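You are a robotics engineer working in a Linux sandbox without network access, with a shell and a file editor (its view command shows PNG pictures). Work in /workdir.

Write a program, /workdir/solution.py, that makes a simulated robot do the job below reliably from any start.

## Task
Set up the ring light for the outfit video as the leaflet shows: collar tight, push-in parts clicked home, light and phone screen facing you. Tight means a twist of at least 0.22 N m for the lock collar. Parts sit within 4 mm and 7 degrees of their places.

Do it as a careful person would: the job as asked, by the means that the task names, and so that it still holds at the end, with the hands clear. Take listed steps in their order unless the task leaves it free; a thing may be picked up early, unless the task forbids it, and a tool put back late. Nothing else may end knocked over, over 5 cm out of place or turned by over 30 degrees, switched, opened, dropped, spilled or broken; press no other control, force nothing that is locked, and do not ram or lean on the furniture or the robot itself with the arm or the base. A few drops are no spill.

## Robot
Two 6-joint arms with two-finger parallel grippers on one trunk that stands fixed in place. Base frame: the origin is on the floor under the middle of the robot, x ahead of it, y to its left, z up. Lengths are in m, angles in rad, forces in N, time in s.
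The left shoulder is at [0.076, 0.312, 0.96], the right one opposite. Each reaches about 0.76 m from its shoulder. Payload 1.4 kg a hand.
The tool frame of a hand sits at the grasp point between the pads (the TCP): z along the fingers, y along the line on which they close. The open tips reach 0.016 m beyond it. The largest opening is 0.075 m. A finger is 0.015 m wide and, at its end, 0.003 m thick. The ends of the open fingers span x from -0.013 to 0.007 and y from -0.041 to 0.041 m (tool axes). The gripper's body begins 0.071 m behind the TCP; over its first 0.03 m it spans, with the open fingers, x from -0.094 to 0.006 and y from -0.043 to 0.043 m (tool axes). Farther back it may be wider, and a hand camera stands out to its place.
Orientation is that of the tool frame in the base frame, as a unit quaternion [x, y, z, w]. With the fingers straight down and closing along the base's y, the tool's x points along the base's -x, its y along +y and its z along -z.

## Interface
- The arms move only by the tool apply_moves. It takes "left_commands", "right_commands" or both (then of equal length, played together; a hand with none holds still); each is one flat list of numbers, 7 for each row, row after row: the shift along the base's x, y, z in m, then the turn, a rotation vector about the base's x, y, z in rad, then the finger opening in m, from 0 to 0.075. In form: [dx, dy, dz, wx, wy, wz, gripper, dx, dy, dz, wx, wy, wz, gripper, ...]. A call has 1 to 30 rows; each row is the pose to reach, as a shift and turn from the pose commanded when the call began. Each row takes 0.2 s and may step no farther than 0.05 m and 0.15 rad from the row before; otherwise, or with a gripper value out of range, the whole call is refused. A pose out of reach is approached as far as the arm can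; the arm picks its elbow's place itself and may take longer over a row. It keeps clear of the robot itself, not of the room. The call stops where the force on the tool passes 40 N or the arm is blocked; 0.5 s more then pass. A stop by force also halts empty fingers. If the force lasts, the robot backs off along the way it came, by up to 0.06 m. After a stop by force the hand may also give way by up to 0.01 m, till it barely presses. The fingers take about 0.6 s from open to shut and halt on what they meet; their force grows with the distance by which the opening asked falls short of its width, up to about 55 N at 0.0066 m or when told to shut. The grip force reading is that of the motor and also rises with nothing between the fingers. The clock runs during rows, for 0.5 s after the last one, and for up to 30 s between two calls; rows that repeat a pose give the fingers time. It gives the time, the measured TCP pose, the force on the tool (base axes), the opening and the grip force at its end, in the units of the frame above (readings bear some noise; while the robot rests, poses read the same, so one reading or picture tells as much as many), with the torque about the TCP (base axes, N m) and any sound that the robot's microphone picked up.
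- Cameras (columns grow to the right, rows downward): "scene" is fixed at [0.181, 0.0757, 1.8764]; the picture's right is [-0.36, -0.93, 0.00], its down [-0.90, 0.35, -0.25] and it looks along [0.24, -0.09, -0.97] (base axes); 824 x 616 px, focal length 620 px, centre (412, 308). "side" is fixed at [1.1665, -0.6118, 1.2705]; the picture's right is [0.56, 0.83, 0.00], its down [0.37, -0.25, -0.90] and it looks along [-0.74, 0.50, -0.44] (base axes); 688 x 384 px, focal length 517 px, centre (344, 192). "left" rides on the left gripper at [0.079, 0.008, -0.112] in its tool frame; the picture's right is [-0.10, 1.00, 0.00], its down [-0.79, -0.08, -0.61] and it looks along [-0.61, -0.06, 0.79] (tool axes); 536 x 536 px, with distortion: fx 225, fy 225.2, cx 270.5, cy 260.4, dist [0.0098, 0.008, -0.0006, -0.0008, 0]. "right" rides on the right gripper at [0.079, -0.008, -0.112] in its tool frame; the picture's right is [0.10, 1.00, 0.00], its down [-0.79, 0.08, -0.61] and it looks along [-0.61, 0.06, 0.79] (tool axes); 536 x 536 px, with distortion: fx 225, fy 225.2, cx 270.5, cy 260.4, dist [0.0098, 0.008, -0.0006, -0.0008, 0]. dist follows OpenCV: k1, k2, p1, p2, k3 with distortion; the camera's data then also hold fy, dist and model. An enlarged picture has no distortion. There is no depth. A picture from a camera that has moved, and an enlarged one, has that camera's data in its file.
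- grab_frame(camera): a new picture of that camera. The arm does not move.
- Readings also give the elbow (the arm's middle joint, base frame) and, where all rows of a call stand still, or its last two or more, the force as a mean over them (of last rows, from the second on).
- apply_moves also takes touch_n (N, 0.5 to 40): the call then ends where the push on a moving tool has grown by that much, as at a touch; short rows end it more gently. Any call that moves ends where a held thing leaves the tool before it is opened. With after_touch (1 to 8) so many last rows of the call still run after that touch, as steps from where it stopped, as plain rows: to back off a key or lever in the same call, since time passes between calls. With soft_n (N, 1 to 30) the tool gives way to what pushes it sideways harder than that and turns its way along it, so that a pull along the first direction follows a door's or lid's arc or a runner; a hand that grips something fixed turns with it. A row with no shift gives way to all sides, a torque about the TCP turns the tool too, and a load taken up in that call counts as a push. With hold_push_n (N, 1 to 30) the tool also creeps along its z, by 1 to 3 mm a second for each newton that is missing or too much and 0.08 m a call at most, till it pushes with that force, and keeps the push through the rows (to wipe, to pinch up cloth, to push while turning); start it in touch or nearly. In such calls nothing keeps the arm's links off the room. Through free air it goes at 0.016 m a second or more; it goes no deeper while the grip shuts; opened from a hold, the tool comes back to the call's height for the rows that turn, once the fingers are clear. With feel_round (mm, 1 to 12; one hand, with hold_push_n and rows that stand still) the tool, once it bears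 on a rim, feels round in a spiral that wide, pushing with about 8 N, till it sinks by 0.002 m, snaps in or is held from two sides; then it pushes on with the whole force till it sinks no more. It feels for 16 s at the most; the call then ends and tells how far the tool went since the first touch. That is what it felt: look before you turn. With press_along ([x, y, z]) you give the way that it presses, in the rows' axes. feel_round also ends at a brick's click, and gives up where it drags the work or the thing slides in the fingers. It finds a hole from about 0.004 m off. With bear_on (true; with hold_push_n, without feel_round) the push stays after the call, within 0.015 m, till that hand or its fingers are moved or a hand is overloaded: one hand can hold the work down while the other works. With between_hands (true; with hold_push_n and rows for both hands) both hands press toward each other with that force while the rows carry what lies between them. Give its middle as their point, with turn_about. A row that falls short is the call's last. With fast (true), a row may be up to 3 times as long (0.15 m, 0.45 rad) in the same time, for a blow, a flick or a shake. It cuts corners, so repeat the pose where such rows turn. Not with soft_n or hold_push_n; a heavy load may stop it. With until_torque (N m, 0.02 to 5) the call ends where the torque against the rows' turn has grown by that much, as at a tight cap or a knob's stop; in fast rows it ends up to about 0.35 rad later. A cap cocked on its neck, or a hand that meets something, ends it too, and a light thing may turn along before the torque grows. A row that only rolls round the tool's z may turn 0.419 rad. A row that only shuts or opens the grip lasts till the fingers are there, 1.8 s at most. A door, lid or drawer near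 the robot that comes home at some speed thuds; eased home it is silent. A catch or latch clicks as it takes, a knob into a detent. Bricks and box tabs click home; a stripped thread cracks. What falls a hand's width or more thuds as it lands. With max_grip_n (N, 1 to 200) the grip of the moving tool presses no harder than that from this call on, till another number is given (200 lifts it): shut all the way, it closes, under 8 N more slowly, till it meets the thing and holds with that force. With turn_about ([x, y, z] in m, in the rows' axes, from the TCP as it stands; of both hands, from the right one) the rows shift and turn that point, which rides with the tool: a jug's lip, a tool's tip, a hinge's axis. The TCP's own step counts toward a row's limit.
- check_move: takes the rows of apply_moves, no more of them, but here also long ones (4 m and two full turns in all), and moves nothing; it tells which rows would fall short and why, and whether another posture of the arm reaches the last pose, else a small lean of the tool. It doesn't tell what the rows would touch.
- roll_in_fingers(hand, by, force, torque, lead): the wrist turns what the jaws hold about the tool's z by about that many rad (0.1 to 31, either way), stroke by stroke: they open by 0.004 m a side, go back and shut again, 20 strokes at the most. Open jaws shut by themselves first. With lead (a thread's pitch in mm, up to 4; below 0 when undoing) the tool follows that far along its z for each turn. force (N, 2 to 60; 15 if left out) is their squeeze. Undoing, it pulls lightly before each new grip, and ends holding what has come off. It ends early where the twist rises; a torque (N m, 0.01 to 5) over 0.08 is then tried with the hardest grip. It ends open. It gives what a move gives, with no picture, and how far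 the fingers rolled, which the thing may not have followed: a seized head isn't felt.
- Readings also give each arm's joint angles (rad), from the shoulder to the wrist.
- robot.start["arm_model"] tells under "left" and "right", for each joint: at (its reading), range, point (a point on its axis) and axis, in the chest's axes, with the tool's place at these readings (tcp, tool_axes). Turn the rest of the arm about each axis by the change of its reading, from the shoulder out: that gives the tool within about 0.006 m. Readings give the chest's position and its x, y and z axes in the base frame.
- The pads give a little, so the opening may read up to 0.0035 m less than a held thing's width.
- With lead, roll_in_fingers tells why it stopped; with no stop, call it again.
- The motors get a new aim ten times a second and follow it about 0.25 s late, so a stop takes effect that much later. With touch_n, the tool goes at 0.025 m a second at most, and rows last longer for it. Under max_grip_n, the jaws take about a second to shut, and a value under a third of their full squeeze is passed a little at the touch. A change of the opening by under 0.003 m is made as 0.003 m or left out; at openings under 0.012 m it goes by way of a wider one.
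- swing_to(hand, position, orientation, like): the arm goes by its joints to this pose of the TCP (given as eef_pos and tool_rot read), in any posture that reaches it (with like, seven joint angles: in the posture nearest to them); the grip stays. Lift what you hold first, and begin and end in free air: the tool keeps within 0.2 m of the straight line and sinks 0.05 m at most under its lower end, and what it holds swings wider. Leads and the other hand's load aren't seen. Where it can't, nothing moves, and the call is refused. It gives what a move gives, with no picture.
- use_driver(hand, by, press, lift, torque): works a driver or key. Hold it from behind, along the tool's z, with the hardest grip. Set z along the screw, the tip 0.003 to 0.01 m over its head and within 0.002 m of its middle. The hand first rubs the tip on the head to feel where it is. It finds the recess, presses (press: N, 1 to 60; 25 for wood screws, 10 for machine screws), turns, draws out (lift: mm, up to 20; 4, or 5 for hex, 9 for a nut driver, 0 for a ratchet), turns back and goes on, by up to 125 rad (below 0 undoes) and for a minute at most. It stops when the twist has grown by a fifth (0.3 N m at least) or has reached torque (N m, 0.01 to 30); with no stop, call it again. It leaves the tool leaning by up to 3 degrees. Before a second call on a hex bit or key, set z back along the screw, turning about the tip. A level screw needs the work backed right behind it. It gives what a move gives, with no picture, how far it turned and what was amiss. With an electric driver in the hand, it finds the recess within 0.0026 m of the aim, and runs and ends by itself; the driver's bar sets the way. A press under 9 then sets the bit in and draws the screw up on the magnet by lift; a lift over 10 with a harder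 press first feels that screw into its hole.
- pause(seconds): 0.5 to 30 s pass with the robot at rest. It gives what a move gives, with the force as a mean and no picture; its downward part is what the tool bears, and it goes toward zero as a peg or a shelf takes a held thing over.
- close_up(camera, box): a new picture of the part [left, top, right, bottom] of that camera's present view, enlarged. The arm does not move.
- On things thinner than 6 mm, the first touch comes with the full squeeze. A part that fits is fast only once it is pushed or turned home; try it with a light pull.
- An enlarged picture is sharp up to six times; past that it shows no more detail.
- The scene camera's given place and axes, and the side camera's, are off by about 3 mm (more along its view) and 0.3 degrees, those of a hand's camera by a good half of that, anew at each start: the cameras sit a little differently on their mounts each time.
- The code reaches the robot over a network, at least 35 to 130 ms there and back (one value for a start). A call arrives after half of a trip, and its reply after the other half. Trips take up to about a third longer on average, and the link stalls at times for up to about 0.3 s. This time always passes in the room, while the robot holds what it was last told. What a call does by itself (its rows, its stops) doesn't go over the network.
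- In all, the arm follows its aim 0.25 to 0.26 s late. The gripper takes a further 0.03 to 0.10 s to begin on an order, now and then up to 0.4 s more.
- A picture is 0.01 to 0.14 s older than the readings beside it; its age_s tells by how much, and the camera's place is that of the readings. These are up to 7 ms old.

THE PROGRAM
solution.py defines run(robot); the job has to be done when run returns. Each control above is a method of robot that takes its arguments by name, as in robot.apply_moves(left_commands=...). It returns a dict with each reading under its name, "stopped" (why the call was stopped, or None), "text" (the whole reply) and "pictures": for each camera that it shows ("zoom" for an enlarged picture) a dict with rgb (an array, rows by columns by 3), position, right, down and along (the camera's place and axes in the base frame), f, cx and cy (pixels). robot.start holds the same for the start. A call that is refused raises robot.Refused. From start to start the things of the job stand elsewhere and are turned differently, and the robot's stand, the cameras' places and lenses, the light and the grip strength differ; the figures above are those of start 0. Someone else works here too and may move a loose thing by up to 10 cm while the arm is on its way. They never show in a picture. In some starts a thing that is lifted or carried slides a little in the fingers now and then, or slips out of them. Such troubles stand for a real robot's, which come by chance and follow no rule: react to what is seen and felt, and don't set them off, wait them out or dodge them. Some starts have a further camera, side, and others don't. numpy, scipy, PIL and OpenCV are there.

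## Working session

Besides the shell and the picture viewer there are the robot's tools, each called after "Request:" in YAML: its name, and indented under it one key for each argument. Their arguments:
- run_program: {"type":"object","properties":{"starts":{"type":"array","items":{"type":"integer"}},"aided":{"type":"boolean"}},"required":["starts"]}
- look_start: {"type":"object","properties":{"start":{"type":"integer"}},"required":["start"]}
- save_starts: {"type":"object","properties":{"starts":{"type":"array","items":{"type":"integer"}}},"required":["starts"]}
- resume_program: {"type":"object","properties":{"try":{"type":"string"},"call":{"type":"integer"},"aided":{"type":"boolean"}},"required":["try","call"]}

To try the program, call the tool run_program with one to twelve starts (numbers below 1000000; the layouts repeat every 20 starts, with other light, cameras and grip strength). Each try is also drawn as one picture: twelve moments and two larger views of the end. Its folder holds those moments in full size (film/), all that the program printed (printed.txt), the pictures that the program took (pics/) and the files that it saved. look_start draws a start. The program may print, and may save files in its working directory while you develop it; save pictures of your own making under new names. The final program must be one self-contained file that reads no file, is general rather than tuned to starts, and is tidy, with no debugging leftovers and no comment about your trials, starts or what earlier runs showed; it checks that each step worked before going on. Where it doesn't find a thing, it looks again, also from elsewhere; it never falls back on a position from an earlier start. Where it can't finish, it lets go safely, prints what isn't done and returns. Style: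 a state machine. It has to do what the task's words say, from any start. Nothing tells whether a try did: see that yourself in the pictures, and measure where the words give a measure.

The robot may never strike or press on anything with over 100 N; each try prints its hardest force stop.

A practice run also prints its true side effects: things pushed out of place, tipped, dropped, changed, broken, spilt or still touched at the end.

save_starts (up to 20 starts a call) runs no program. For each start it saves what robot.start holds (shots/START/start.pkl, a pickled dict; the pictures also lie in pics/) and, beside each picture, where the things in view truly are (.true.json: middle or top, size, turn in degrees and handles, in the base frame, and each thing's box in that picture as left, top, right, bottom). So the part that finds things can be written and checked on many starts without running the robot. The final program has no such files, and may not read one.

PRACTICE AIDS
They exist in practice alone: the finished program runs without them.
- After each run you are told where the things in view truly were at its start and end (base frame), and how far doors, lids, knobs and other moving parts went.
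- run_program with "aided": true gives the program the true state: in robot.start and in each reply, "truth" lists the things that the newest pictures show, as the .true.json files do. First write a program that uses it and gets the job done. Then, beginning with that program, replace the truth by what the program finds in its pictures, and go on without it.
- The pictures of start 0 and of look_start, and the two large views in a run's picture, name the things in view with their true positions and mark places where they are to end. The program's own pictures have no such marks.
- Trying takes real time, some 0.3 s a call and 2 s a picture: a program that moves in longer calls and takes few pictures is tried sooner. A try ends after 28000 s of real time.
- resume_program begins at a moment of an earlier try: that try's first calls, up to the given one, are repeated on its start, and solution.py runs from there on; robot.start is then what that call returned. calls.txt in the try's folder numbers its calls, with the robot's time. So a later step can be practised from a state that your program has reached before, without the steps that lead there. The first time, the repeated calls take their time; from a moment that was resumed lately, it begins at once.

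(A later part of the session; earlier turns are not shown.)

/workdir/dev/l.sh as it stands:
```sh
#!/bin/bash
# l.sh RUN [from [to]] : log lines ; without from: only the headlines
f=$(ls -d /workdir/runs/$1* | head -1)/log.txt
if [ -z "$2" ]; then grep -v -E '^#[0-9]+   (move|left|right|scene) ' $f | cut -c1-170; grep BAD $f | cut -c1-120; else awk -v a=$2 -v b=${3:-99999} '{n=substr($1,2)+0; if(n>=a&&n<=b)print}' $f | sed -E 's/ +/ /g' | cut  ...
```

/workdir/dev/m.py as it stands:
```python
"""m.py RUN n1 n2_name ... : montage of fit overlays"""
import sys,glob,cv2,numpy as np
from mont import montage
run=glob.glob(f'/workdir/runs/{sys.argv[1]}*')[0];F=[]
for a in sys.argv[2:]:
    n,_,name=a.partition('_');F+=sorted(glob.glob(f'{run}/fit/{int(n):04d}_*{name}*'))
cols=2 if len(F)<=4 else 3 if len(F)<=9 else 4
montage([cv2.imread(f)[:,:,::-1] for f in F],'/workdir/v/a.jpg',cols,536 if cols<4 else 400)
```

```bash
cd /workdir/src; cat g_find.py; cat ../dev/aid.py ../dev/x9.py
```

```text
# ---------------------------------------------------------------------------------------------------------------------
# Finding things: colour tells where to look, the fit of the model's edges tells what is there and how it lies

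CELL = .003
CHART = np.stack(np.meshgrid(np.arange(.1, 1., CELL), np.arange(-.9, .8, CELL), TABLE_HEIGHT + .018), -1)[:, :, 0]
USUAL_FELT = np.array([.02, -.05, 0])
SEARCH_SPOTS = ((.3, 0, 0), (.22, .18, 0), (.46, 0, 0), (.25, -.14, 0), (0, -.05, 0), (-.28, -.1, 0), (-.25, .1, 0))
GLARE = 265
SURE_FIND = 1.
FAIR_FIND = .8

# Tones against the felt's (log of red over green, of blue over green, of brightness): mean and spread
PALETTE = {'felt': ((0, 0, 0), (.03, .04, .2)), 'wood': ((.1, -.13, .15), (.04, .06, .3)),
           'white': ((-.06, .08, .45), (.05, .06, .25)), 'black': ((-.07, .12, -.4), (.05, .07, .2)),
           'grey': ((-.09, .14, -.05), (.05, .06, .35)), 'copper': ((.18, -.03, .1), (.07, .07, .5)),
           'yellow': ((.11, -.65, -.1), (.08, .22, .4)), 'blue': ((-.32, .44, 0), (.14, .18, .4)),
           'red': ((.68, .08, -.3), (.22, .1, .4)), 'pink': ((.46, .23, 0), (.15, .1, .4))}


def tones(rgb):
    red, green, blue = np.moveaxis(np.log(rgb), -1, 0)
    return np.stack([red - green, blue - green, (red + green + blue) / 3], -1)


def likeness(tone, colour, slack=ORIGIN):
    mean, spread = PALETTE[colour]
    return np.exp(-.5 * (((tone - mean) / np.add(spread, slack)) ** 2).sum(-1))


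def grown(mask, distance):
    return cv2.distanceTransform((~mask).astype('u1'), cv2.DIST_L2, 5) <= distance / CELL


def contrast(field, inner, outer):
    """At each cell, the field's mean over the inner mask less its mean over the outer one."""
    return cv2.filter2D(field.astype('f4'), -1, (inner / inner.sum() - outer / outer.sum()).astype('f4'), borderType=cv2.BORDER_CONSTANT)


def lying_turns(kind, ups, step):
    """The rotations of a part that lies with one of these directions upward."""
    turns = []
    for up in ups:
        yaws = np.arange(0, 2 * PI / (kind.turns if abs(up[2]) == 1 else 1) - .01, step)
        if kind.turns != 2 or (up[0], up[1]) >= (0, 0):
            turns += list(turn(2, yaws[:1] if kind.round and abs(up[2]) == 1 else yaws) @ upright(up))
    return np.array(turns)


def leaning_ups(kind):
    """Directions that may be upward in a part that leans on something."""
    ups = [(1, 0, z) for z in (-2, -.5, .5, 2)] if kind.round else itertools.product((-1, 0, 1), repeat=3)
    return [unit(np.array(up)) for up in ups if np.count_nonzero(up) > 1]


class Chart:
    """The table top as a camera's whole picture shows it, drawn from above."""

    def __init__(self, world, camera):
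        self.world, self.view = world, world.enlarge(camera, [0, 0, *camera.picture['rgb'].shape[1::-1]])
        pixels = self.view.project(CHART)[0]
        self.inside = ((pixels > 0) & (pixels < self.view.size)).all(-1)
        self.tones = tones(self.view.sample(pixels))

    def board_poses(self):
        """Where a patch of felt of the board's size has wood round it, the likeliest first."""
        warmth = self.tones[..., 0] - self.tones[..., 1]
        warmth = (warmth - np.median(warmth[self.inside & (abs(CHART[..., 0] - .55) < .2)])).clip(-.15, .15) * self.inside
        cells, offers = np.stack(np.meshgrid(*[np.arange(-170, 171) * CELL] * 2, 0), -1)[:, :, 0], []
        for yaw in np.radians(np.arange(-110, -69, 2)):
            beyond = (abs(cells @ turn(2, yaw)[:3, :2]) - BOARD.shape.high[:2]).max(-1)
            score = contrast(warmth, abs(beyond - .018) < .012, abs(beyond + .022) < .012)
            spot = CHART[np.unravel_index(score.argmax(), score.shape)]
            offers.append((score.max(), shift([*spot[:2], TABLE_HEIGHT + BOARD_HEIGHT]) @ turn(2, yaw)))
        return [T for _, T in sorted(offers, key=lambda offer: -offer[0])]

    def share(self, colour):
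        """For each cell, how surely it has this colour and not the floor's."""
        felt = self.inside & (abs(apply(inv(self.world.board.pose()), CHART)[..., :2]) < BOARD.shape.high[:2] - .02).all(-1)
        tone = self.tones - np.median(self.tones[felt if felt.any() else self.inside], 0)
        own = likeness(tone, colour)
        return self.inside * own / (own + likeness(tone, 'felt') + likeness(tone, 'wood') + .05)

    @cached_property
    def table(self):
        """The cells that lie within the outline of the wooden top."""
        local = apply(inv(self.world.board.pose()), CHART)[..., :2]
        wood = (cv2.blur(self.share('wood'), (3, 3)) > .35) & (abs(local - [0, .06]) < [.75, .31]).all(-1)
        cells = np.argwhere(wood | (abs(local) < BOARD.shape.high[:2]).all(-1))[:, ::-1].astype('i4')
        return cv2.fillConvexPoly(np.zeros(wood.shape, 'u1'), cv2.convexHull(cells), 1)

    def spots(self, thing, count=4):
        """Where the thing's colour fills its footprint and no more, away from what is known."""
        shape, share = thing.shape, self.share(thing.shape.lofts[0].colour)
        cells = np.nonzero(share * self.table > .05)
        below = CHART[cells] + .012 * unit(CHART[cells] - self.view.T[:3, 3])
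        for screen, T in self.world.screens(self.view.camera, thing, False):
            share[cells] *= 1 - .75 * screen.hides(T, self.view.T[:3, 3], below)
        half, score = int(shape.radius / CELL) + 8, 0
        for T in lying_turns(thing.kind, thing.kind.rests, np.clip(.012 / shape.radius, PI / 36, PI / 6)):
            if heading(T) >= 0:
                foot = np.zeros((2 * half + 1,) * 2, bool)
                foot[tuple((apply(T, shape.cloud - shape.middle)[:, 1::-1] / CELL + half + .5).astype(int).T)] = True
                foot = ~grown(~grown(foot, .006), .006)
                score = np.maximum(score, contrast(share, foot, grown(foot, .018) & ~grown(foot, .006)))
        score *= self.table
        least = max(.12, .55 * score.max())
        for _ in range(count):
            spot = CHART[np.unravel_index(score.argmax(), score.shape)]
            if score.max() > least:
                log('    spot', thing.name, (spot * 1e3).round(), '%.2f' % score.max())
                yield spot
            score[norm(CHART - spot) < min(shape.radius, .04)] = 0

    def clutter(self):
        """Points on the heap of red cloth that lies beside the board."""
        cloth = cv2.blur(self.share('red') * self.table, (9, 9)) > .3
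        cloth &= grown(~grown(~cloth, .04), .075)
        depth = cv2.distanceTransform(grown(cloth, .012).astype('u1'), cv2.DIST_L2, 5)[::4, ::4] * CELL
        return CHART[::4, ::4][depth > 0] + np.outer(np.minimum(2 * depth[depth > 0], .09), UP)


def agreement(view, shape, T, screens):
    """How well the picture's colours bear out the shape at T."""
    corners = view.project(apply(T, shape.hulls.corners))[0].clip(0, view.size)
    pixels = np.stack(np.meshgrid(*np.linspace(corners.min(0), corners.max(0), 70).T), -1).reshape(-1, 2)
    eye, rays = view.T[:3, 3], view.rays(pixels)
    first, lofts = shape.cast(apply(inv(T), eye), apply(inv(T), eye + rays))
    hit = np.flatnonzero(lofts >= 0)
    for screen, place in screens:
        hit = hit[~screen.hides(place, eye, eye + rays[hit] * first[hit, None])]
    rgb, colours = view.sample(pixels[None])[0, hit], np.array([loft.colour for loft in shape.lofts])[lofts[hit]]
    marks = [np.maximum(likeness(tones(rgb) - USUAL_FELT, colour, [.05, .06, np.inf]), .7 * (rgb.max(1) > GLARE))[colours == colour]
             for colour in set(colours)]
    return sum(np.sqrt(len(mark)) * mark.mean() for mark in marks) / (1 + sum(np.sqrt(len(mark)) for mark in marks))


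def best_guise(view, kind, fits, screens):
    """The fit that explains most edges and colours, among these and the foremost turned end for end, with its mark."""
    shape, fits = kind.shape, list(filter(None, fits))
    if not fits:
        return 0, None
    length = np.median([fit.outline.count * fit.outline.step for fit in fits])

    def evidence(fit):
        return (fit.merit - .35) * fit.outline.count * fit.outline.step / length + .05 * fit.T[2, 2] ** 3

    fits = sorted(fits, key=evidence)[-4:]
    for fit, axis in itertools.product(fits[-1:], range(1 if kind.round else 3)):
        T = fit.T @ twist(np.r_[ORIGIN, PI * np.eye(3)[axis]], shape.middle)
        fits.append(refine(view, shape, T, T, shape.spread(3, T), screens, max(2, 2 * fit.outline.scale)))
    marks = [(.6 * agreement(view, shape, fit.T, screens), fit) for fit in filter(None, fits)]
    log('      guises', *['%.2f/%.2f/%.2f/%.0f' % (mark, fit.merit, evidence(fit), np.degrees(np.arccos(fit.T[2, 2]))) for mark, fit in marks])
    colour, fit = max(marks, key=lambda mark: mark[0] + evidence(mark[1]))
    return colour + fit.merit - .6 * max(0, .8 - fit.outline.count / fit.outline.unscreened), fit


def recognise(world, view, thing, spot, ups):
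    """The best fit of a part that lies about a spot with one of these directions upward, and its mark."""
    shape, starts, eye = thing.shape, [], view.T[:3, 3]
    screens = world.screens(view.camera, thing, False)
    turns = lying_turns(thing.kind, ups, np.clip(.012 / shape.radius, PI / 36, PI / 12))
    for T in resting(world, shape, shift(spot) @ turns @ shift(-shape.middle)):
        rise = apply(T, shape.middle)[2] - spot[2]
        T = shift((spot - eye) * rise / (spot - eye)[2] * [1, 1, 0]) @ T
        outline = Outline(view, shape, T, (), 120)
        if outline.count >= FEW_POINTS:
            move, score = outline.slide(14 * outline.scale)
            a, b = view.rays(view.project(apply(T, shape.middle))[0] + [[0, 0], move])
            starts.append((score, shift((b / b[2] - a / a[2]) * (spot[2] + rise - eye[2])) @ T))
    blur = np.clip(.08 * shape.radius * view.f / norm(spot - eye), 3, 12)
    starts = [T for _, T in sorted(starts, key=lambda start: -start[0])[:10]] + [thing.pose()] * thing.known
    fits = [refine(view, shape, T, T, shape.spread(5, T), screens, blur) for T in starts]
    others = [other.middle() for other in world.things if other.known and other is not thing and other.kind.loose]
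    fits = [fit for fit in filter(None, fits) if all(norm(apply(fit.T, shape.middle) - middle) > .015 for middle in others)]
    return best_guise(view, thing.kind, fits, screens)


def find(world, camera, thing, spots):
    """Look closely at each spot. Returns whether the thing was at one of them."""
    best, views = (FAIR_FIND, None), []
    for spot in spots:
        view = world.picture(camera, spot + box(*[(-1, 1)] * 3) * thing.shape.radius / MM)
        if view:
            views.append((recognise(world, view, thing, spot, thing.kind.rests), view, spot))
            best = max(best, views[-1][0], key=lambda mark: mark[0])
        if best[0] > SURE_FIND:
            break
    for _, view, spot in views[:2 * (best[0] <= SURE_FIND and thing.shape.radius < .1)]:
        best = max(best, recognise(world, view, thing, spot, leaning_ups(thing.kind)), key=lambda mark: mark[0])
    thing.known = bool(best[1])
    if thing.known:
        thing.put(best[1].T, 5, 0)
        thing.jolt(5)
        thing.known = bool(world.sight(best[1].outline.view, thing))
        rest = resting(world, thing.shape, thing.pose())
        if abs(rest - thing.pose()).max() < .012:
            thing.tie(world.board, rest, [np.inf, np.inf, 2.5], np.inf)
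    return thing.known


def look_at_board(world, camera):
    halves = [apply(world.board.pose(), box(x, (-170, 170), (0,))) for x in ((-445, 0), (0, 445))]
    return any([world.look(camera, world.board, focus=half) for half in halves])


def find_board(world, chart):
    for T in chart.board_poses()[:3]:
        world.board.put(T, [6, 6, .5], [.05, .05, 1])
        if world.sight(chart.view, world.board) and look_at_board(world, chart.view.camera):
            return True
    world.board.known = False
    return False


def find_leaflet(world, chart):
    """The leaflet stands somewhere behind the board."""
    leaflet, fits = world.leaflet, []
    for x in np.arange(-.2, .21, .1):
        leaflet.put(world.board.pose() @ shift([x, .21, -BOARD_HEIGHT]), [15, 35, .5], [.1, .1, 3])
        fits.append(world.fit(chart.view, leaflet))
    fit = max(filter(None, fits), key=lambda fit: fit.quality, default=None)
    leaflet.known = bool(fit) and fit.quality > GOOD_FIT
    if leaflet.known:
        leaflet.put(resting(world, leaflet.shape, fit.T), 5, 1)
    return leaflet.known


def find_in_holder(world, camera, thing):
    thing.put(world.board.pose() @ shift(np.array(HOLDERS[thing.kind]) * MM), [3, 3, 1], [2, 2, 2])
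    thing.known = bool(world.look(camera, thing))
    return thing.known


def find_room(world):
    """Find the board and what stands round it, with a hand's camera if the scene camera doesn't show it."""
    for arm in (None, *world.arms):
        if arm:
            world.visit(arm.shoulder * [0, .5, 0] + [.5, 0, TABLE_HEIGHT], .4, lambda ways, _: 4 * ways[:, 2])
        chart = Chart(world, arm.camera if arm else world.scene)
        if find_board(world, chart):
            find_leaflet(world, chart)
            world.fixtures.append(chart.clutter())
            return
    raise Setback('no camera finds the board')


def seek(world, camera, things):
    """Look with one camera for those of the things that aren't known. Returns those that stay missing."""
    missing = [thing for thing in things if not thing.known]
    chart = Chart(world, camera) if missing else None
    if missing and not world.leaflet.known:
        find_leaflet(world, chart)
    return [thing for thing in missing if not (thing.kind in HOLDERS and find_in_holder(world, camera, thing)
                                               or find(world, camera, thing, chart.spots(thing)))]


def something_moved(world, things):
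    """Whether any of the things has gone from its place; its colour in one picture tells which to look at closely."""
    view = world.picture(world.scene, np.concatenate([world.corners(thing) for thing in things]))
    for thing in things:
        if view and agreement(view, thing.shape, thing.pose(), world.screens(world.scene, thing)) < .55 and world.misses(thing, 2):
            thing.known = False
    return not all(thing.known for thing in things)


def examine(world, thing):
    """Make sure from near by how a part lies. The remote is viewed from where its button should be."""
    for _ in range(2):
        T = thing.pose()

        def liking(ways, _):
            if thing.kind is REMOTE:
                return -4 * np.minimum(ways @ T[:3, 1], .7)
            return 3 * (ways[:, 2] + .75) ** 2 + (thing.kind is WINDSHIELD) * -1.5 * np.minimum(ways @ T[:3, 2], .5)

        arm = world.visit(thing.middle(), .16 + thing.shape.radius / 2, liking)
        if arm and not find(world, arm.camera, thing, [thing.middle()]):
            raise Setback(f'the {thing.name} is not where it was')
        if thing.kind is not REMOTE or thing.pose()[:3, 1] @ T[:3, 1] > 0:
            break
from sol import *
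import pickle,time,sys,os,traceback,io
np.set_printoptions(precision=2,suppress=True,linewidth=190)
TRUE={'base':'light stand base','battery':'battery pack','remote':'shutter remote','knob':'dimmer knob','collar':'lock collar','microphone':'microphone','windshield':'microphone windshield','cradle':'phone cradle','ring':'ring light','phone':'phone','crossbar':'crossbar','board':'beige felt board','light':'ring light'}
LIVE=[None]
def log(*a):
    s=' '.join(str(x) for x in a)
    if LIVE[0] is None: print(s)
    else:
        with open('log.txt','a') as f: f.write(f'#{LIVE[0].n} {s}\n')
class Rec:
    def __init__(s,robot,n=0):
        s.robot=robot;s.start=robot.start;s.Refused=getattr(robot,'Refused',Exception);s.n=n;s.last=robot.start;s.truth=robot.start.get('truth',[]);s.moved=robot.start;LIVE[0]=s
    def __getattr__(s,name):
        if name.startswith('__') or name=='robot': raise AttributeError(name)
        f=getattr(s.robot,name)
        def call(**kw):
            r=f(**kw);s.n+=1;s.last=r
            if r.get('truth'): s.truth=r['truth']
            if name!='close_up' and name!='grab_frame':
                s.moved=r
                with open('raw.txt','a') as g: g.write(f'#{s.n} {name} '+' | '.join(l for l in r['text'].split('\n') if not l.startswith(('truth','chest')))+'\n')
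                extra=[l for l in r['text'].split('\n') if l and not l.startswith(('left','right','clock','chest','truth','stops so far'))]
                if extra: log('SAYS',extra)
            return r
        return call
def _names():
    N={}
    for k,v in globals().items():
        if isinstance(v,(type,Kind,Hulls)) and getattr(v,'__module__',None)==World.__module__: N[id(v)]=k
        if isinstance(v,Kind): N[id(v.shape)]=k+'.shape'
    return N
def snap(obj,fn):
    N=_names()
    class P(pickle.Pickler):
        def persistent_id(s,o):
            if isinstance(o,Rec): return 'ROBOT'
            if isinstance(o,np.ndarray) and o.dtype=='u1' and o.ndim==3: return 'np.zeros(%s,"u1")'%(o.shape,)
            return N.get(id(o))
    os.makedirs('snap',exist_ok=True)
    with open('snap/'+fn+'.pkl','wb') as f: P(f).dump(obj)
def unsnap(fn,robot=None):
    class U(pickle.Unpickler):
        def persistent_load(s,k): return robot if k=='ROBOT' else eval(k,globals())
    return U(open(fn,'rb')).load()
def overlay(view,*fits,size=None):
    im=np.ascontiguousarray((255*(view.rgb/255.)**.7).astype('u1'))
    for f in fits:
        if isinstance(f,Outline): uv,sure=f.pixels,None
        elif f is None: continue
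        else: uv,sure=view.project(apply(f.T,f.outline.points))[0],f.sure
        for i,u in enumerate(uv[::2]):
            c=(255,255,0) if sure is None else (0,255,0) if sure[2*i]>.4 else (255,0,255)
            cv2.circle(im,tuple(((u-.5)*16).astype(int)),13,c,-1,cv2.LINE_AA,4)
    return im
def true_of(w,thing):
    c=[o for o in getattr(w.robot,'truth',[]) if o['name']==TRUE.get(thing.name.split()[-1])]
    return min(c,key=lambda o:norm(np.array(o['centre'])-thing.middle())) if c else None
_sight=World.sight;_fit=World.fit
def _f(self,view,thing):
    self.lastfit=_fit(self,view,thing);return self.lastfit
def _s(self,view,thing,*a,**k):
    n=getattr(self.robot,'n',0);tag=f'{n:04d}_{thing.name.replace(" ","_")}'
    if LIVE[0]: snap((self,thing,view.camera,view.f,view.centre),'s'+tag)
    T0=thing.pose();C0=view.camera.pose();t=time.process_time();r=_sight(self,view,thing,*a,**k);f=self.__dict__.pop('lastfit')
    o=true_of(self,thing);d=untwist(f.T@inv(T0),f.about) if f else np.zeros(6)
    log(' ',view.camera.name,thing.name,('ok ' if r else 'BAD')+(' q%.2f s%.0f n%d'%(f.quality,f.surprise,f.outline.count) if f else ''),'moved',(d[:3]*1e3).round(1),'%.1fdeg'%np.degrees(norm(d[3:])),
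          *(('err',((thing.middle()-o['centre'])*1e3).round(1)) if o else ()),'cpu%.1f'%(time.process_time()-t))
    if LIVE[0]:
        os.makedirs('fit',exist_ok=True);T=view.T;view.T=C0
        im=overlay(view,*([f] if r else [Outline(view,thing.shape,T0),f]));view.T=T
        cv2.putText(im,f'#{n} {view.camera.name} {thing.name} '+('%.2f'%f.quality if f else ''),(4,20),0,.7,(255,255,0),2);cv2.imwrite(f'fit/{tag}.jpg',im[:,:,::-1],[cv2.IMWRITE_JPEG_QUALITY,85])
    return r
World.sight=_s;World.fit=_f
_follow=Arm.follow
def _fo(self,path,opening=None,pushes=None,free=True,**o):
    before=(self.q.copy(),self.aim.copy(),self.drag.copy());r=_follow(self,path,opening,pushes,free,**o)
    if LIVE[0]:
        with open('moves.pkl','ab') as f: pickle.dump((LIVE[0].n,self.side,free and not r,*before,np.array(path),self.q.copy(),self.drag.copy()),f)
    d=difference(self.true_links(path[-1])[-1],self.pose())
    log('  move',self.side,len(path),sys._getframe(1).f_code.co_name,sys._getframe(2).f_code.co_name,'at',(self.pose()[:3,3]*1e3).round(),'short',(d[:3]*1e3).round(1),'%.1fdeg'%np.degrees(norm(d[3:])),'F',self.force.round(),'w%.1f'%(self.width*1e3),*(('push',pushes[-1][:3].round()) if pushes is not None else ()),*((o,) if o else ()));return r
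Arm.follow=_fo
_plan=Planner.plan
def _p(self,*a,**k):
    t=time.process_time()
    try: leg=_plan(self,*a,**k)
    except Setback: log('PLAN',self.thing.name,'none cpu%.1f'%(time.process_time()-t));raise
    T=self.thing.pose()@leg.grip;G=self.poses[self.chain[-1][2]]@self.grips[self.chain[-1][1]%len(self.grips)]
    log('PLAN',self.thing.name,leg.arm.side,'legs',len(self.chain),'price %.1f'%self.price(self.chain),'w',leg.width,'tilt %.0f -> %.0f'%tuple(np.degrees(np.arccos(np.clip([-T[2,2],-G[2,2]],-1,1)))),'cpu%.1f'%(time.process_time()-t));return leg
Planner.plan=_p
KINDS={'base':BASE,'battery':BATTERY,'remote':REMOTE,'knob':KNOB,'collar':COLLAR,'microphone':MICROPHONE,'windshield':WINDSHIELD,'cradle':CRADLE,'ring':RING,'phone':PHONE,'crossbar':CROSSBAR}
def seed(robot):
    """world with things found from the truth's rough places"""
    w=World(Rec(robot));tr=list(robot.start['truth'])
    for a in w.arms: a.follow(a.paced(np.linspace(a.q,a.home,12),.036))
    w.robot.grab_frame(camera='scene');tr=w.robot.truth;T={}
    ph=[o for o in tr if o['name']=='phone'][0]
    w.board.put(shift([*ph['centre'][:2],.729])@turn(2,np.radians(ph['yaw']))@shift([.345,.02,0]),[2,2,.5],[.05,.05,.5])
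    B=w.board.pose();w.fixtures.append(Hulls(apply(B,np.array([(x,y,z) for x in(-.22,.2) for y,z in((.215,0),(.32,.26),(.34,.26),(.34,0))]))).cloud)
    for o in tr:
        if o['name']=='floral shorts': w.fixtures.append(Hulls(np.array([[*c[:2],z] for c in o['corners']+o['own_corners'] for z in(.72,o['top_z'])])).cloud)
        n=[k for k,v in TRUE.items() if v==o['name'] and k!='board']
        if not n: continue
        n=n[0];k=KINDS[n];name='second battery' if n in T else n;t=T[name]=w.add(name,k);c=np.array(o['centre'])
        t.put(shift(c)@turn(2,np.radians(o['yaw']))@shift(-k.shape.middle),2,2 if o['tilt']<2 else 8)
        if o['tilt']>8:
            v=w.picture(w.scene,c+box(*[(-1,1)]*3)*k.shape.radius*1e3);t.put(recognise(w,v,k,c,.006,[(1,0,0)] if o['tilt']>60 and k.round else None)[0].T,3,6)
    for t in T.values(): w.look(w.scene,t)
    return w,T
def run(robot):
    if RESUME:
        A,name=unsnap(RESUME[0],Rec(robot,RESUME[1]));A.world.robot.moved=robot.start
        L=dict(A=A,name=name,w=A.world);exec(open('/workdir/dev/over.py').read(),globals(),L);name=L['name']
    else:
        A=Assembly(Rec(robot));name='survey'
    STOP=open('/workdir/dev/stop.txt').read().split()
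    state=getattr(A,name);w=A.world;n=0;t0=time.time()
    while state and len(A.done)<int(STOP[0]):
        if state.__name__ not in('choose','tick_off'): snap((A,state.__name__),'r%04d_%s'%(w.robot.n,state.__name__));log('STATE',state.__name__,A.part.name if A.part else '','t',w.robot.moved.get('clock'),'wall %.0f'%(time.time()-t0))
        try: state=state()
        except Exception as e:
            if not isinstance(e,Setback): log(traceback.format_exc());print(traceback.format_exc()[-600:]);return
            log('SETBACK',e,'in',[f.name for f in traceback.extract_tb(e.__traceback__)][1:]);print('SETBACK #%d'%w.robot.n,e);n+=1;A.setbacks+=1;state=A.recover
            if n>int(STOP[1]): return
    snap((A,'choose'),'r%04d_end'%w.robot.n);log('END wall %.0f'%(time.time()-t0))
```

```bash
cd /workdir/dev; ./l.sh 027_start25 655 725 | cut -c1-230; ls ../runs/027_start25/fit | tail -42 | tr '\n' ' '
```

```text
#656 move right 34 travel grip at [ 494. -118. 1030.] short [ 5. -0.2 3.9] 0.4deg F [-7. -2. -3.] w47.2
#657 right ring light ok q0.76 s3 n297 moved [ 0.5 -1.9 -3.5] 0.5deg err [-0.3 -1.9 -2. ] cpu0.1
#658 move right 5 line grip at [ 509. -108. 1004.] short [-3.2 -0.4 -2.3] 0.3deg F [1. 1. 1.] w47.2
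#659 right ring light ok q0.63 s2 n399 moved [ 0.2 0.6 -0.1] 0.9deg err [-0.4 -1.6 -2.2] cpu0.4
#660 move right 5 line grip at [ 513. -107. 982.] short [-1.7 2.6 -0.4] 0.1deg F [4. 2. 2.] w47.2
#660 settle [-0.77 0.42 -0.02 0.34 -0.13 -1.87] [0 0 0 0 1 1] [ 0. 0. -0. 0. -3.48 4.87]
#662 move right 4 ramp push at [ 513. -106. 981.] short [ 0.8 -1.4 1.5] 0.3deg F [2. 1. 6.] w31.0 push [-0. -0. -7.]
#663 move right 4 ramp push at [ 511. -107. 979.] short [ 2.1 -1.2 3.5] 0.7deg F [ 2. 0. 11.] w31.0 push [ -0. -0. -14.]
#664 SAYS ['heard: snap']
#664 move right 4 ramp push at [ 510. -106. 976.] short [ 2.8 -0.6 6.3] 1.1deg F [ 1. -1. 18.] w31.3 push [ -0. -0. -20.]
#665 move right 8 ramp push at [ 513. -106. 980.] short [ 0.3 -1.1 1. ] 0.5deg F [ 1. -0. -4.] w31.3 push [-0. -0. -1.]
#667 move right 8 line let_go at [ 496. -114. 1029.] short [ 0.6 -1.5 1.4] 0.3deg F [ 1. 0. -1.] w49.3
#667 PRESSED True
#667 STATE inspect ring light t 1121.5 wall 1236
#668 right base ok q0.70 s0 n310 moved [0.5 1. 1. ] 0.2deg err [-1.8 0.5 0.9] cpu0.1
#668 right ring light ok q0.76 s0 n299 moved [-0.9 -0.5 -1.4] 1.1deg err [-1.3 -0.7 -4.7] cpu0.1
#668 SEATED ring light True True [ 1.46 46.32 106.49] tilt 1.2
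#669 STATE fetch phone t 1121.5 wall 1239
#669 PLAN phone left legs 1 price 3.3 w 0.008 tilt 50 -> 50 cpu0.0
#671 move right 30 travel park at [ 231. -470. 1126.] short [ 0.7 0.6 -6.1] 0.6deg F [0. 0. 0.] w49.3
#673 move left 35 travel grip at [520. 246. 883.] short [-1. -1.4 -0.3] 0.6deg F [0. 1. 0.] w25.9
#674 left phone ok q0.73 s1 n520 moved [-1.6 -0.6 1.6] 0.9deg err [-3.2 1.3 0.1] cpu0.2
#675 move left 5 line grip at [519. 220. 864.] short [-1.3 -3.3 1.5] 0.7deg F [4. 1. 1.] w25.9
#676 left phone ok q0.73 s1 n523 moved [-0.7 -0.7 1.8] 1.6deg err [-3.4 1.4 0.2] cpu0.2
#677 move left 5 line grip at [516. 198. 850.] short [1. 1.8 1.2] 0.2deg F [ 6. 2. -1.] w25.9
#677 settle [ 0.58 1.84 0.99 -2.56 3.08 -2.4 ] [1 0 0 0 1 0] [6.24 0. 0. 0. 7.2 0. ]
#678 move left 2 settle grip at [513. 197. 849.] short [2.9 0.2 1.6] 0.7deg F [-4. -1. -1.] w25.9
#678 settle [ 3.68 2.68 1.81 8.38 -9.99 -2.91] [0 0 1 0 1 1] [ 0. 0. -13.45 -0. -16.35 -3.48]
#679 move left 2 settle grip at [521. 199. 856.] short [-4.4 1.9 -6. ] 1.3deg F [ 2. 0. -0.] w25.9
#679 settle [-3.9 1.05 -5.07 -6.19 17.47 -0.94] [0 0 1 1 1 1] [ 0. -0. 18.75 -7.98 -5.31 -3.75]
#680 move left 2 settle grip at [517. 200. 849.] short [ 0.8 -0.2 2.7] 0.3deg F [1. 0. 0.] w25.9
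#682 move left 6 line take at [512. 200. 877.] short [ 3.3 -0.6 5.5] 1.0deg F [ 1. 0. -2.] w7.9
#683 left phone ok q0.72 s1 n522 moved [-1. -0.3 0.6] 0.9deg err [-3. 1.7 1.6] cpu0.2
#683 STATE insert phone t 1147.3 wall 1258
#684 move left 21 travel line_up at [ 517. -21. 1004.] short [-4.6 0.5 0.4] 0.8deg F [-4. 2. -4.] w7.9
#685 left cradle ok q0.49 s0 n123 moved [-0.8 -0.5 1.2] 0.2deg err [-2.5 -0.6 0.8] cpu0.1
#685 left phone ok q0.73 s1 n516 moved [-0.3 0.4 2. ] 0.5deg err [ 24. -11.7 36.9] cpu0.3
#686 move left 5 line line_up at [504. -19. 976.] short [ 8.2 -3.5 10. ] 3.7deg F [11. -4. 2.] w7.9
#686 settle [ 13.65 -6.08 8.78 -25.48 -53.86 -4.54] [0 1 0 1 0 1] [ 0. -14.09 -0. -37.24 0. 9.58]
#687 move left 2 settle settle at [ 518. -26. 1008.] short [ -7.1 3.6 -23.5] 4.5deg F [ 5. -2. 1.] w7.9
#687 settle [-14.08 7.48 -23.35 31.7 64.62 0.72] [0 0 1 0 0 1] [ 0. -0. 69.4 0. 0. 4.18]
#688 move left 2 settle settle at [521. -25. 979.] short [-10.8 2.2 7.7] 3.2deg F [-4. 2. -4.] w7.9
#688 settle [-16.19 3.71 5.79 9.95 62.65 18.02] [0 0 1 1 1 1] [ 0. -0. -32.14 62.4 8.05 -36.67]
#689 move left 2 settle settle at [518. -22. 995.] short [ -8.6 -1.1 -10.5] 3.1deg F [-3. 2. -3.] w7.9
#690 left cradle ok q0.56 s2 n113 moved [ 2.3 0.7 -1.6] 0.7deg err [-1.7 -0.6 0.3] cpu0.2
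#690 left phone ok q0.73 s0 n516 moved [-0.1 0.6 1.6] 0.5deg err [-4.3 -4.8 1.4] cpu0.2
#690 DOUBT 4.932507584672629
#691 move right 19 travel watcher at [382. -53. 941.] short [-0.7 0.3 2.9] 0.9deg F [-1. -1. 1.] w49.3
#692 right cradle ok q0.72 s1 n409 moved [ 1.2 0.4 -1. ] 0.3deg err [-0.3 -0.5 -0. ] cpu0.1
#692 right phone ok q0.65 s1 n513 moved [ 0.2 2.2 -1.1] 1.3deg err [-3. -2.2 1.2] cpu0.3
#693 move left 7 line line_up at [521. -23. 977.] short [-7.7 -0.8 1.6] 1.2deg F [ 1. 0. -1.] w7.9
#694 left cradle ok q0.64 s4 n88 moved [3.2 0.4 0.9] 0.9deg err [ 0.1 -0.7 0. ] cpu0.2
#694 left phone ok q0.66 s0 n513 moved [-0.2 -0.3 0.1] 0.2deg err [-5.4 -4.3 -1.8] cpu0.3
#695 right cradle ok q0.74 s0 n332 moved [ 0.5 0.4 -0.2] 0.2deg err [ 0.3 -0.6 -0.1] cpu0.1
#695 right phone ok q0.62 s4 n553 moved [-0.9 1.5 -1.8] 0.6deg err [-5.4 -2.8 -3.6] cpu0.2
#696 move right 18 travel park at [ 232. -469. 1119.] short [-0.1 -1. 0.7] 0.5deg F [ 1. 1. -2.] w49.3
#696 settle [-6.27 -1.97 5.8 -0.84 1.93 -8.33] [0 1 1 0 1 0] [ 0. -23.2 25. 0. 17.6 0. ]
#697 move left 2 settle settle at [519. -22. 976.] short [-4.7 -0.8 4.2] 0.8deg F [10. -3. 1.] w7.9
#697 settle [-5.88 -1.29 4.06 5.73 4.41 -5.81] [0 1 1 0 1 0] [ 0. -19.36 23.47 0. 14.46 0. ]
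#698 move left 2 settle settle at [519. -22. 975.] short [-3.9 -0.1 4.4] 1.0deg F [ 7. -2. -1.] w7.9
#698 settle [-5.83 -1.13 4.27 8.45 10.24 1.25] [0 1 0 0 1 1] [ 0. -6.22 0. 0. 5.89 -39.22]
#699 move left 2 settle settle at [519. -21. 976.] short [-2.3 -1.5 3.2] 1.3deg F [10. -2. -3.] w7.9
#700 move left 10 line insert at [518. -20. 966.] short [ 1.5 -0.6 -12.4] 1.1deg F [10. -2. 0.] w7.9
#701 move left 4 ramp push at [518. -17. 946.] short [ 0.6 -3.7 6.7] 0.8deg F [ 9. -2. 4.] w7.9 push [-0. -0. -7.]
#702 move left 4 ramp push at [516. -16. 948.] short [ 0.7 -3.6 4.2] 0.6deg F [ 3. 2. -3.] w7.9 push [-0. -0. -1.]
#703 left cradle ok q0.55 s5 n203 moved [-10.4 -3.7 0.6] 0.7deg err [-9. -4.6 0.5] cpu0.2
#703 left phone ok q0.68 s0 n520 moved [ 0.2 -0.7 0.8] 0.9deg err [-7.6 -1.9 -1.8] cpu0.4
#703 HEIGHT [ 14.22 7.52 -5.97 -26.23 -8.41 9.27]
#704 move left 6 ramp push at [517. -15. 942.] short [ 1.1 -2.1 10.8] 1.2deg F [ 8. -1. 15.] w7.9 push [ -0. -0. -14.]
#705 move left 3 ramp push at [517. -14. 941.] short [ 1.1 -3.3 11.1] 1.6deg F [ 4. -0. 14.] w7.9 push [ -0. -0. -18.]
#706 move left 7 ramp push at [517. -15. 948.] short [ 1.1 -1.3 5.7] 0.8deg F [-1. 1. -4.] w7.9 push [-0. -0. -1.]
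#708 move left 8 line let_go at [451. 28. 975.] short [39.9 2.3 2.7] 11.4deg F [-9. 2. -2.] w25.9
#708 STATE inspect phone t 1187.8 wall 1329
#709 left cradle ok q0.67 s5 n273 moved [4.9 3.5 0.1] 1.1deg err [-6.6 -3.7 0.5] cpu0.2
#709 left phone BAD q0.39 s30 n595 moved [-25.1 -6.4 -2.8] 1.7deg err [-102.9 29.8 166.7] cpu0.4
#710 move left 24 travel park at [ 237. 458. 1123.] short [-2.1 -1.6 -5.6] 1.0deg F [1. 2. 2.] w25.9
#711 move right 21 travel visit at [466. -10. 989.] short [ 0.6 -0. 1. ] 0.4deg F [1. 0. 1.] w49.3
#712 right cradle ok q0.72 s10 n179 moved [ 5.9 3.9 -1. ] 1.0deg err [-3.1 -2.3 -0. ] cpu0.0
#712 right phone BAD q0.34 s3 n501 moved [-0.3 -2.4 3.6] 5.2deg err [-100.4 30.8 166.6] cpu0.4
#712 SEATED phone False False [-8.04 9.71 12.78] tilt 1.9
#712 SETBACK the phone is not in its seat in ['inspect']
#712 STATE recover phone t 1198.9 wall 1339
#714 STATE survey phone t 1202.2 wall 1340
#715 move right 19 travel park at [ 232. -471. 1121.] short [-0.4 0.9 -2. ] 0.7deg F [ 1. 1. -2.] w67.3
#718 scene phone BAD q0.12 s0 n510 moved [0. 0. 0.] 0.7deg err [-100.7 242.6 66.6] cpu0.3
#718 spot phone [616. -45. 738.] 0.93
#719 guises 0.53/0.77/0.31/89 0.53/0.78/0.32/91 0.53/0.78/0.32/91 0.53/0.79/0.32/89 0.12/0.40/0.09/91 0.53/0.79/0.32/91 0.11/0.41/0.10/89
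#719 scene phone ok q0.79 s0 n305 moved [ 0. -0.1 0.4] 0.2deg err [-1.1 0.4 3. ] cpu0.2
#720 STATE fetch phone t 1206.7 wall 1350
#720 PLAN phone none cpu0.1
#720 SETBACK no grip reaches the phone in ['fetch', '_p', 'plan']
#720 STATE recover phone t 1206.7 wall 1350
#722 STATE survey phone t 1211.6 wall 1352
#724 scene phone ok q0.77 s0 n305 moved [ 0.1 -0.3 1.4] 0.2deg err [-1.2 0.5 2.5] cpu0.1
#725 STATE fetch phone t 1211.6 wall 1355
#725 PLAN phone none cpu0.1
#725 SETBACK no grip reaches the phone in ['fetch', '_p', 'plan']
#725 STATE recover phone t 1211.6 wall 1355
0632_ring_light.jpg 0634_base.jpg 0634_ring_light.jpg 0636_base.jpg 0636_ring_light.jpg 0638_base.jpg 0638_ring_light.jpg 0639_base.jpg 0639_ring_light.jpg 0647_base.jpg 0647_ring_light.jpg 0650_base.jpg 0650_ring_light.jpg 0653_base.jpg 0653_ring_light.jpg 0657_ring_light.jpg 0659_ring_light.jpg 0668_base.jpg 0668_ring_light.jpg 0674_phone.jpg 0676_phone.jpg 0683_phone.jpg 0685_cradle.jpg 0685_phone.jpg 0690_cradle.jpg 0690_phone.jpg 0692_cradle.jpg 0692_phone.jpg 0694_cradle.jpg 0694_phone.jpg 0695_cradle.jpg 0695_phone.jpg 0703_cradle.jpg 0703_phone.jpg 0709_cradle.jpg 0709_phone.jpg 0712_cradle.jpg 0712_phone.jpg 0718_phone.jpg 0719_phone.jpg 0724_phone.jpg 0729_phone.jpg 
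```

View /workdir/runs/027_start25/film.png

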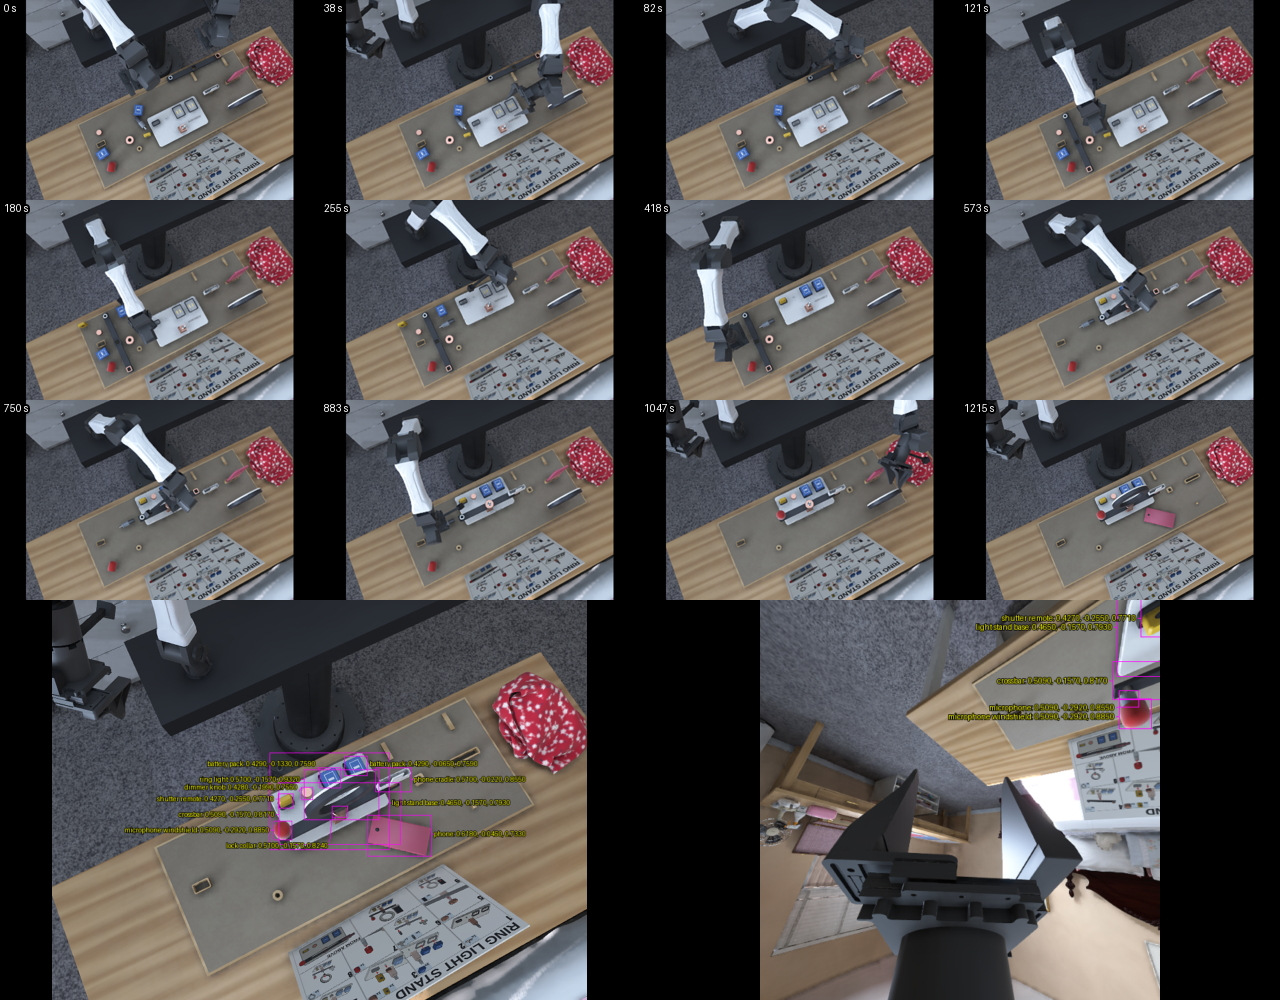

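```bash
cd /workdir/dev; python m.py 027_start25 685_phone 690_phone 692_phone 695_cradle 703_phone 709_cradle; ./l.sh 027_start21 655 714 | cut -c1-200
```

```text
#655 move right 21 travel park at [ 138. -471. 1098.] short [ 0.2 -3.2 -1.9] 1.4deg F [ 2. -1. -2.] w58.7
#655 settle [-0.87 1.01 3.25 -1.88 0.41 4.5 ] [0 1 0 0 1 1] [ 0. -6.92 0. -0. -5.78 -18.17]
#656 move left 2 settle settle at [464. 13. 979.] short [-0.6 -1.1 2.5] 0.3deg F [ 0. -0. -2.] w8.0
#656 settle [ 0.12 -1.1 2.83 -7.52 -5.73 -9.8 ] [0 1 0 0 1 0] [ 0. -6.34 0. 0. 3.34 0. ]
#657 move left 2 settle settle at [463. 12. 981.] short [0.7 1. 0.3] 0.3deg F [ 4. -1. -1.] w8.0
#657 settle [ 1.16 0.56 0.22 -1.62 -7.15 -12.84] [0 0 0 0 0 1] [ 0. 0. 0. 0. 0. 10.29]
#658 move left 2 settle settle at [464. 12. 981.] short [-0.2 0.2 -0.1] 0.3deg F [ 1. 0. -2.] w8.0
#659 move left 11 line insert at [464. 11. 959.] short [ 0.7 0.1 -3.5] 0.6deg F [ 5. -1. -1.] w8.0
#660 move left 4 ramp push at [462. 12. 953.] short [ 1.4 -1.2 1.4] 0.4deg F [-2. 0. 4.] w8.0 push [-0. -0. -7.]
#661 move left 4 ramp push at [463. 12. 955.] short [-0.2 -1.3 0. ] 0.2deg F [-4. 2. -2.] w8.0 push [-0. -0. -1.]
#662 left cradle ok q0.65 s3 n338 moved [-0.6 -1. -1.4] 1.0deg err [-7.4 -1.3 -0.1] cpu0.2
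#662 left phone ok q0.74 s3 n418 moved [ 0.7 1.6 -0.1] 1.3deg err [-6.4 -1.5 0.2] cpu0.1
#662 HEIGHT [-0.2 -0.25 1.74 -0.78 -2.72 12.54]
#663 move left 6 ramp push at [462. 14. 952.] short [ 0.2 -0.6 3.2] 0.8deg F [ 2. 0. 15.] w8.0 push [ -0. -0. -14.]
#664 move left 4 ramp push at [461. 15. 951.] short [ 2.2 -2.2 3.9] 0.8deg F [-1. 0. 13.] w8.0 push [ -0. -0. -20.]
#665 move left 2 ramp push at [460. 15. 949.] short [ 1.9 -1.4 5.3] 1.2deg F [-2. 2. 19.] w8.0 push [ -0. -0. -21.]
#666 move left 8 ramp push at [463. 12. 958.] short [-0.4 0.4 -3.9] 0.5deg F [-5. 3. -4.] w8.0 push [-0. -0. -1.]
#668 move left 8 line let_go at [ 460. 45. 1008.] short [-0.7 0.6 -6. ] 0.9deg F [-1. 0. -1.] w26.0
#668 STATE inspect phone t 1170.9 wall 1291
#669 left cradle ok q0.63 s2 n273 moved [-0.7 -1. -0.2] 1.0deg err [-7.5 -1.4 -0.1] cpu0.2
#669 left phone ok q0.68 s1 n446 moved [-0.1 1.5 -1.4] 0.5deg err [-5.2 -2. 2.9] cpu0.1
#669 SEATED phone True False [ 0.78 1.51 21.02] tilt 1.2
#669 STATE press phone t 1170.9 wall 1292
#669 PLAN phone left legs 1 price 4.1 w 0.008 tilt 30 -> 30 cpu0.0
#670 move left 4 travel grip at [ 463. 42. 1005.] short [-0.7 0.8 1.8] 0.2deg F [-4. 2. -1.] w26.0
#671 left phone ok q0.71 s0 n467 moved [-0.4 2.6 0.6] 0.7deg err [-5.5 -1.7 2.7] cpu0.2
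#672 move left 4 line grip at [463. 27. 977.] short [ 0.1 -1. 1.2] 0.7deg F [ 1. -0. 2.] w26.0
#673 left phone ok q0.70 s0 n442 moved [0.2 1.4 0.5] 0.8deg err [-5.4 -1.6 2.6] cpu0.2
#674 move left 5 line grip at [463. 15. 958.] short [ 0. -0. 1.5] 0.2deg F [ 3. -1. 2.] w26.0
#674 settle [ 0.06 -0.06 1.19 -1.39 -1.47 0.97] [0 0 0 0 0 0] [0. 0. 0. 0. 0. 0.]
#676 move left 4 ramp push at [462. 16. 953.] short [ 0.9 -1. -2.2] 0.3deg F [ 3. -2. 5.] w8.0 push [-0. -0. -7.]
#677 move left 4 ramp push at [462. 17. 949.] short [ 1.2 -1.4 1.9] 0.5deg F [-0. 0. 13.] w8.0 push [ -0. -0. -14.]
#678 move left 4 ramp push at [461. 18. 949.] short [ 2.1 -2.9 2.6] 0.7deg F [ 2. -2. 16.] w8.0 push [ -0. -0. -20.]
#679 move left 4 ramp push at [459. 19. 939.] short [ 4.7 -2.8 12.4] 1.9deg F [-3. 2. 23.] w8.0 push [ -0. -0. -26.] {'hold_push_n': np.float64(26.0), 'press_along': [0, 0, -1
#680 SAYS ['stopped in row 4 (left hand): the arm was blocked; the commanded pose is now the measured one']
#680 move left 4 ramp push at [463. 15. 952.] short [ 0.7 0.5 -1.4] 0.6deg F [ 0. -1. 3.] w8.0 push [ -0. -0. -32.] {'hold_push_n': 30.0, 'press_along': [0, 0, -1]}
#682 move left 8 line let_go at [455. 46. 976.] short [ 4.7 -2.7 17. ] 2.9deg F [ 0. -1. -1.] w26.0
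#682 PRESSED False
#682 STATE inspect phone t 1188.7 wall 1319
#683 left cradle ok q0.63 s1 n325 moved [-0.2 -1. 0. ] 0.6deg err [-7.5 -1.5 -0.2] cpu0.2
#683 left phone ok q0.68 s1 n430 moved [0.5 4.2 2.4] 1.8deg err [-5.6 -0.7 0.3] cpu0.4
#683 SEATED phone True False [ 0.42 1. 18.54] tilt 1.4
#683 STATE press phone t 1188.7 wall 1320
#683 PLAN phone left legs 1 price 3.9 w 0.008 tilt 30 -> 30 cpu0.0
#684 move left 3 travel grip at [ 461. 45. 1001.] short [ 1. -2. 3.8] 0.7deg F [-2. 1. -1.] w26.0
#685 left phone ok q0.70 s1 n436 moved [0.6 3.1 1.6] 1.2deg err [-5.4 -0.4 0.4] cpu0.2
#686 move left 4 line grip at [464. 27. 974.] short [-0.5 0.2 1.7] 0.2deg F [ 0. -0. 0.] w26.0
#687 left phone ok q0.71 s0 n418 moved [0.1 1.3 1. ] 0.6deg err [-5.5 -0.2 0.5] cpu0.2
#688 move left 5 line grip at [463. 13. 959.] short [ 0.1 1.6 -1.6] 0.6deg F [ 1. -1. 1.] w26.0
#688 settle [ 0.21 1.63 -1.94 10.4 0.41 0.92] [0 0 1 0 1 1] [ 0. -0. 5.12 0. -8.78 2.8 ]
#689 move left 2 settle grip at [463. 16. 955.] short [ 0.2 -0.6 2.3] 0.4deg F [ 3. -0. 2.] w26.0
#689 settle [ 0.37 -0.65 2.19 -5.14 1. -1.65] [0 0 1 0 1 1] [ 0. -0. -6.07 0. 2.35 -4.76]
#690 move left 2 settle grip at [464. 14. 960.] short [-1.1 1.2 -3.4] 0.6deg F [ 2. -1. -0.] w26.0
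#690 settle [-1.21 1.45 -2.69 6.63 8.8 -4.19] [0 0 1 0 1 1] [ 0. 0. 9.03 0. -2.55 2.86]
#691 move left 2 settle grip at [463. 16. 954.] short [ 0.1 -1.7 2.7] 0.6deg F [-1. 1. -0.] w26.0
#693 move left 4 ramp push at [462. 17. 954.] short [-0.2 -0.3 1.8] 0.2deg F [ 1. -2. 5.] w8.0 push [-0. -0. -7.]
#694 move left 4 ramp push at [461. 18. 953.] short [ 1.2 -0.8 3. ] 0.5deg F [ 3. -1. 8.] w8.0 push [ -0. -0. -14.]
#695 move left 4 ramp push at [461. 19. 951.] short [ 1.5 -1.5 4.8] 0.7deg F [ 2. -1. 16.] w8.0 push [ -0. -0. -20.]
#696 move left 4 ramp push at [459. 20. 947.] short [ 2.7 -3.5 8.5] 1.0deg F [-0. -0. 23.] w8.0 push [ -0. -0. -26.] {'hold_push_n': np.float64(26.0), 'press_along': [0, 0, -1
#697 SAYS ['stopped in row 4 (left hand): the arm was blocked; the commanded pose is now the measured one']
#697 move left 4 ramp push at [462. 17. 954.] short [-0.1 -0.4 1.8] 0.5deg F [ 1. -1. 5.] w8.0 push [ -0. -0. -32.] {'hold_push_n': 30.0, 'press_along': [0, 0, -1]}
#699 move left 8 line let_go at [456. 46. 984.] short [ 3.8 -2.8 16.4] 2.7deg F [-7. 4. -3.] w26.0
#699 PRESSED False
#699 STATE inspect phone t 1209.4 wall 1347
#700 left cradle ok q0.62 s1 n309 moved [-0.9 -0.5 -0.8] 0.7deg err [-7.6 -1.5 -0.2] cpu0.2
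#700 left phone ok q0.68 s1 n445 moved [0.6 3.6 4.6] 1.0deg err [-5.7 -1.6 -2. ] cpu0.4
#700 SEATED phone True False [ 0.72 1.25 16.28] tilt 2.2
#701 STATE review t 1209.4 wall 1350
#702 move left 26 travel park at [ 235. 451. 1116.] short [ 0.7 1.7 -3.5] 0.8deg F [0. 0. 0.] w26.0
#704 scene battery ok q0.76 s0 n603 moved [ 0.3 -0.4 0. ] 0.8deg err [-6.4 -1.8 0.4] cpu0.1
#705 scene second battery ok q0.79 s0 n626 moved [-0.1 -0.1 0.5] 0.5deg err [-6.9 -1.9 0.3] cpu0.1
#706 scene remote ok q0.54 s0 n230 moved [-0.1 -0.5 -0. ] 0.5deg err [-7.5 -2.2 0.5] cpu0.2
#707 scene knob ok q0.72 s0 n174 moved [ 0. -0.1 -0.1] 0.3deg err [-7.2 -1.7 -1. ] cpu0.0
#710 scene cradle ok q0.60 s1 n298 moved [ 0.5 -0.9 -0.4] 0.8deg err [-7.2 -2.6 -0.5] cpu0.2
#712 scene windshield ok q0.73 s0 n165 moved [-0.5 0.6 0. ] 0.4deg err [-6.7 -1.7 -1.5] cpu0.0
#713 scene ring light ok q0.69 s0 n494 moved [ 0.3 0.9 -0.3] 0.1deg err [-5.2 -2.6 -1.8] cpu0.1
#714 scene phone ok q0.57 s7 n493 moved [-6.9 -1.7 -1.3] 5.3deg err [-6.1 -4.2 -3.5] cpu0.4
#714 END wall 1366
```

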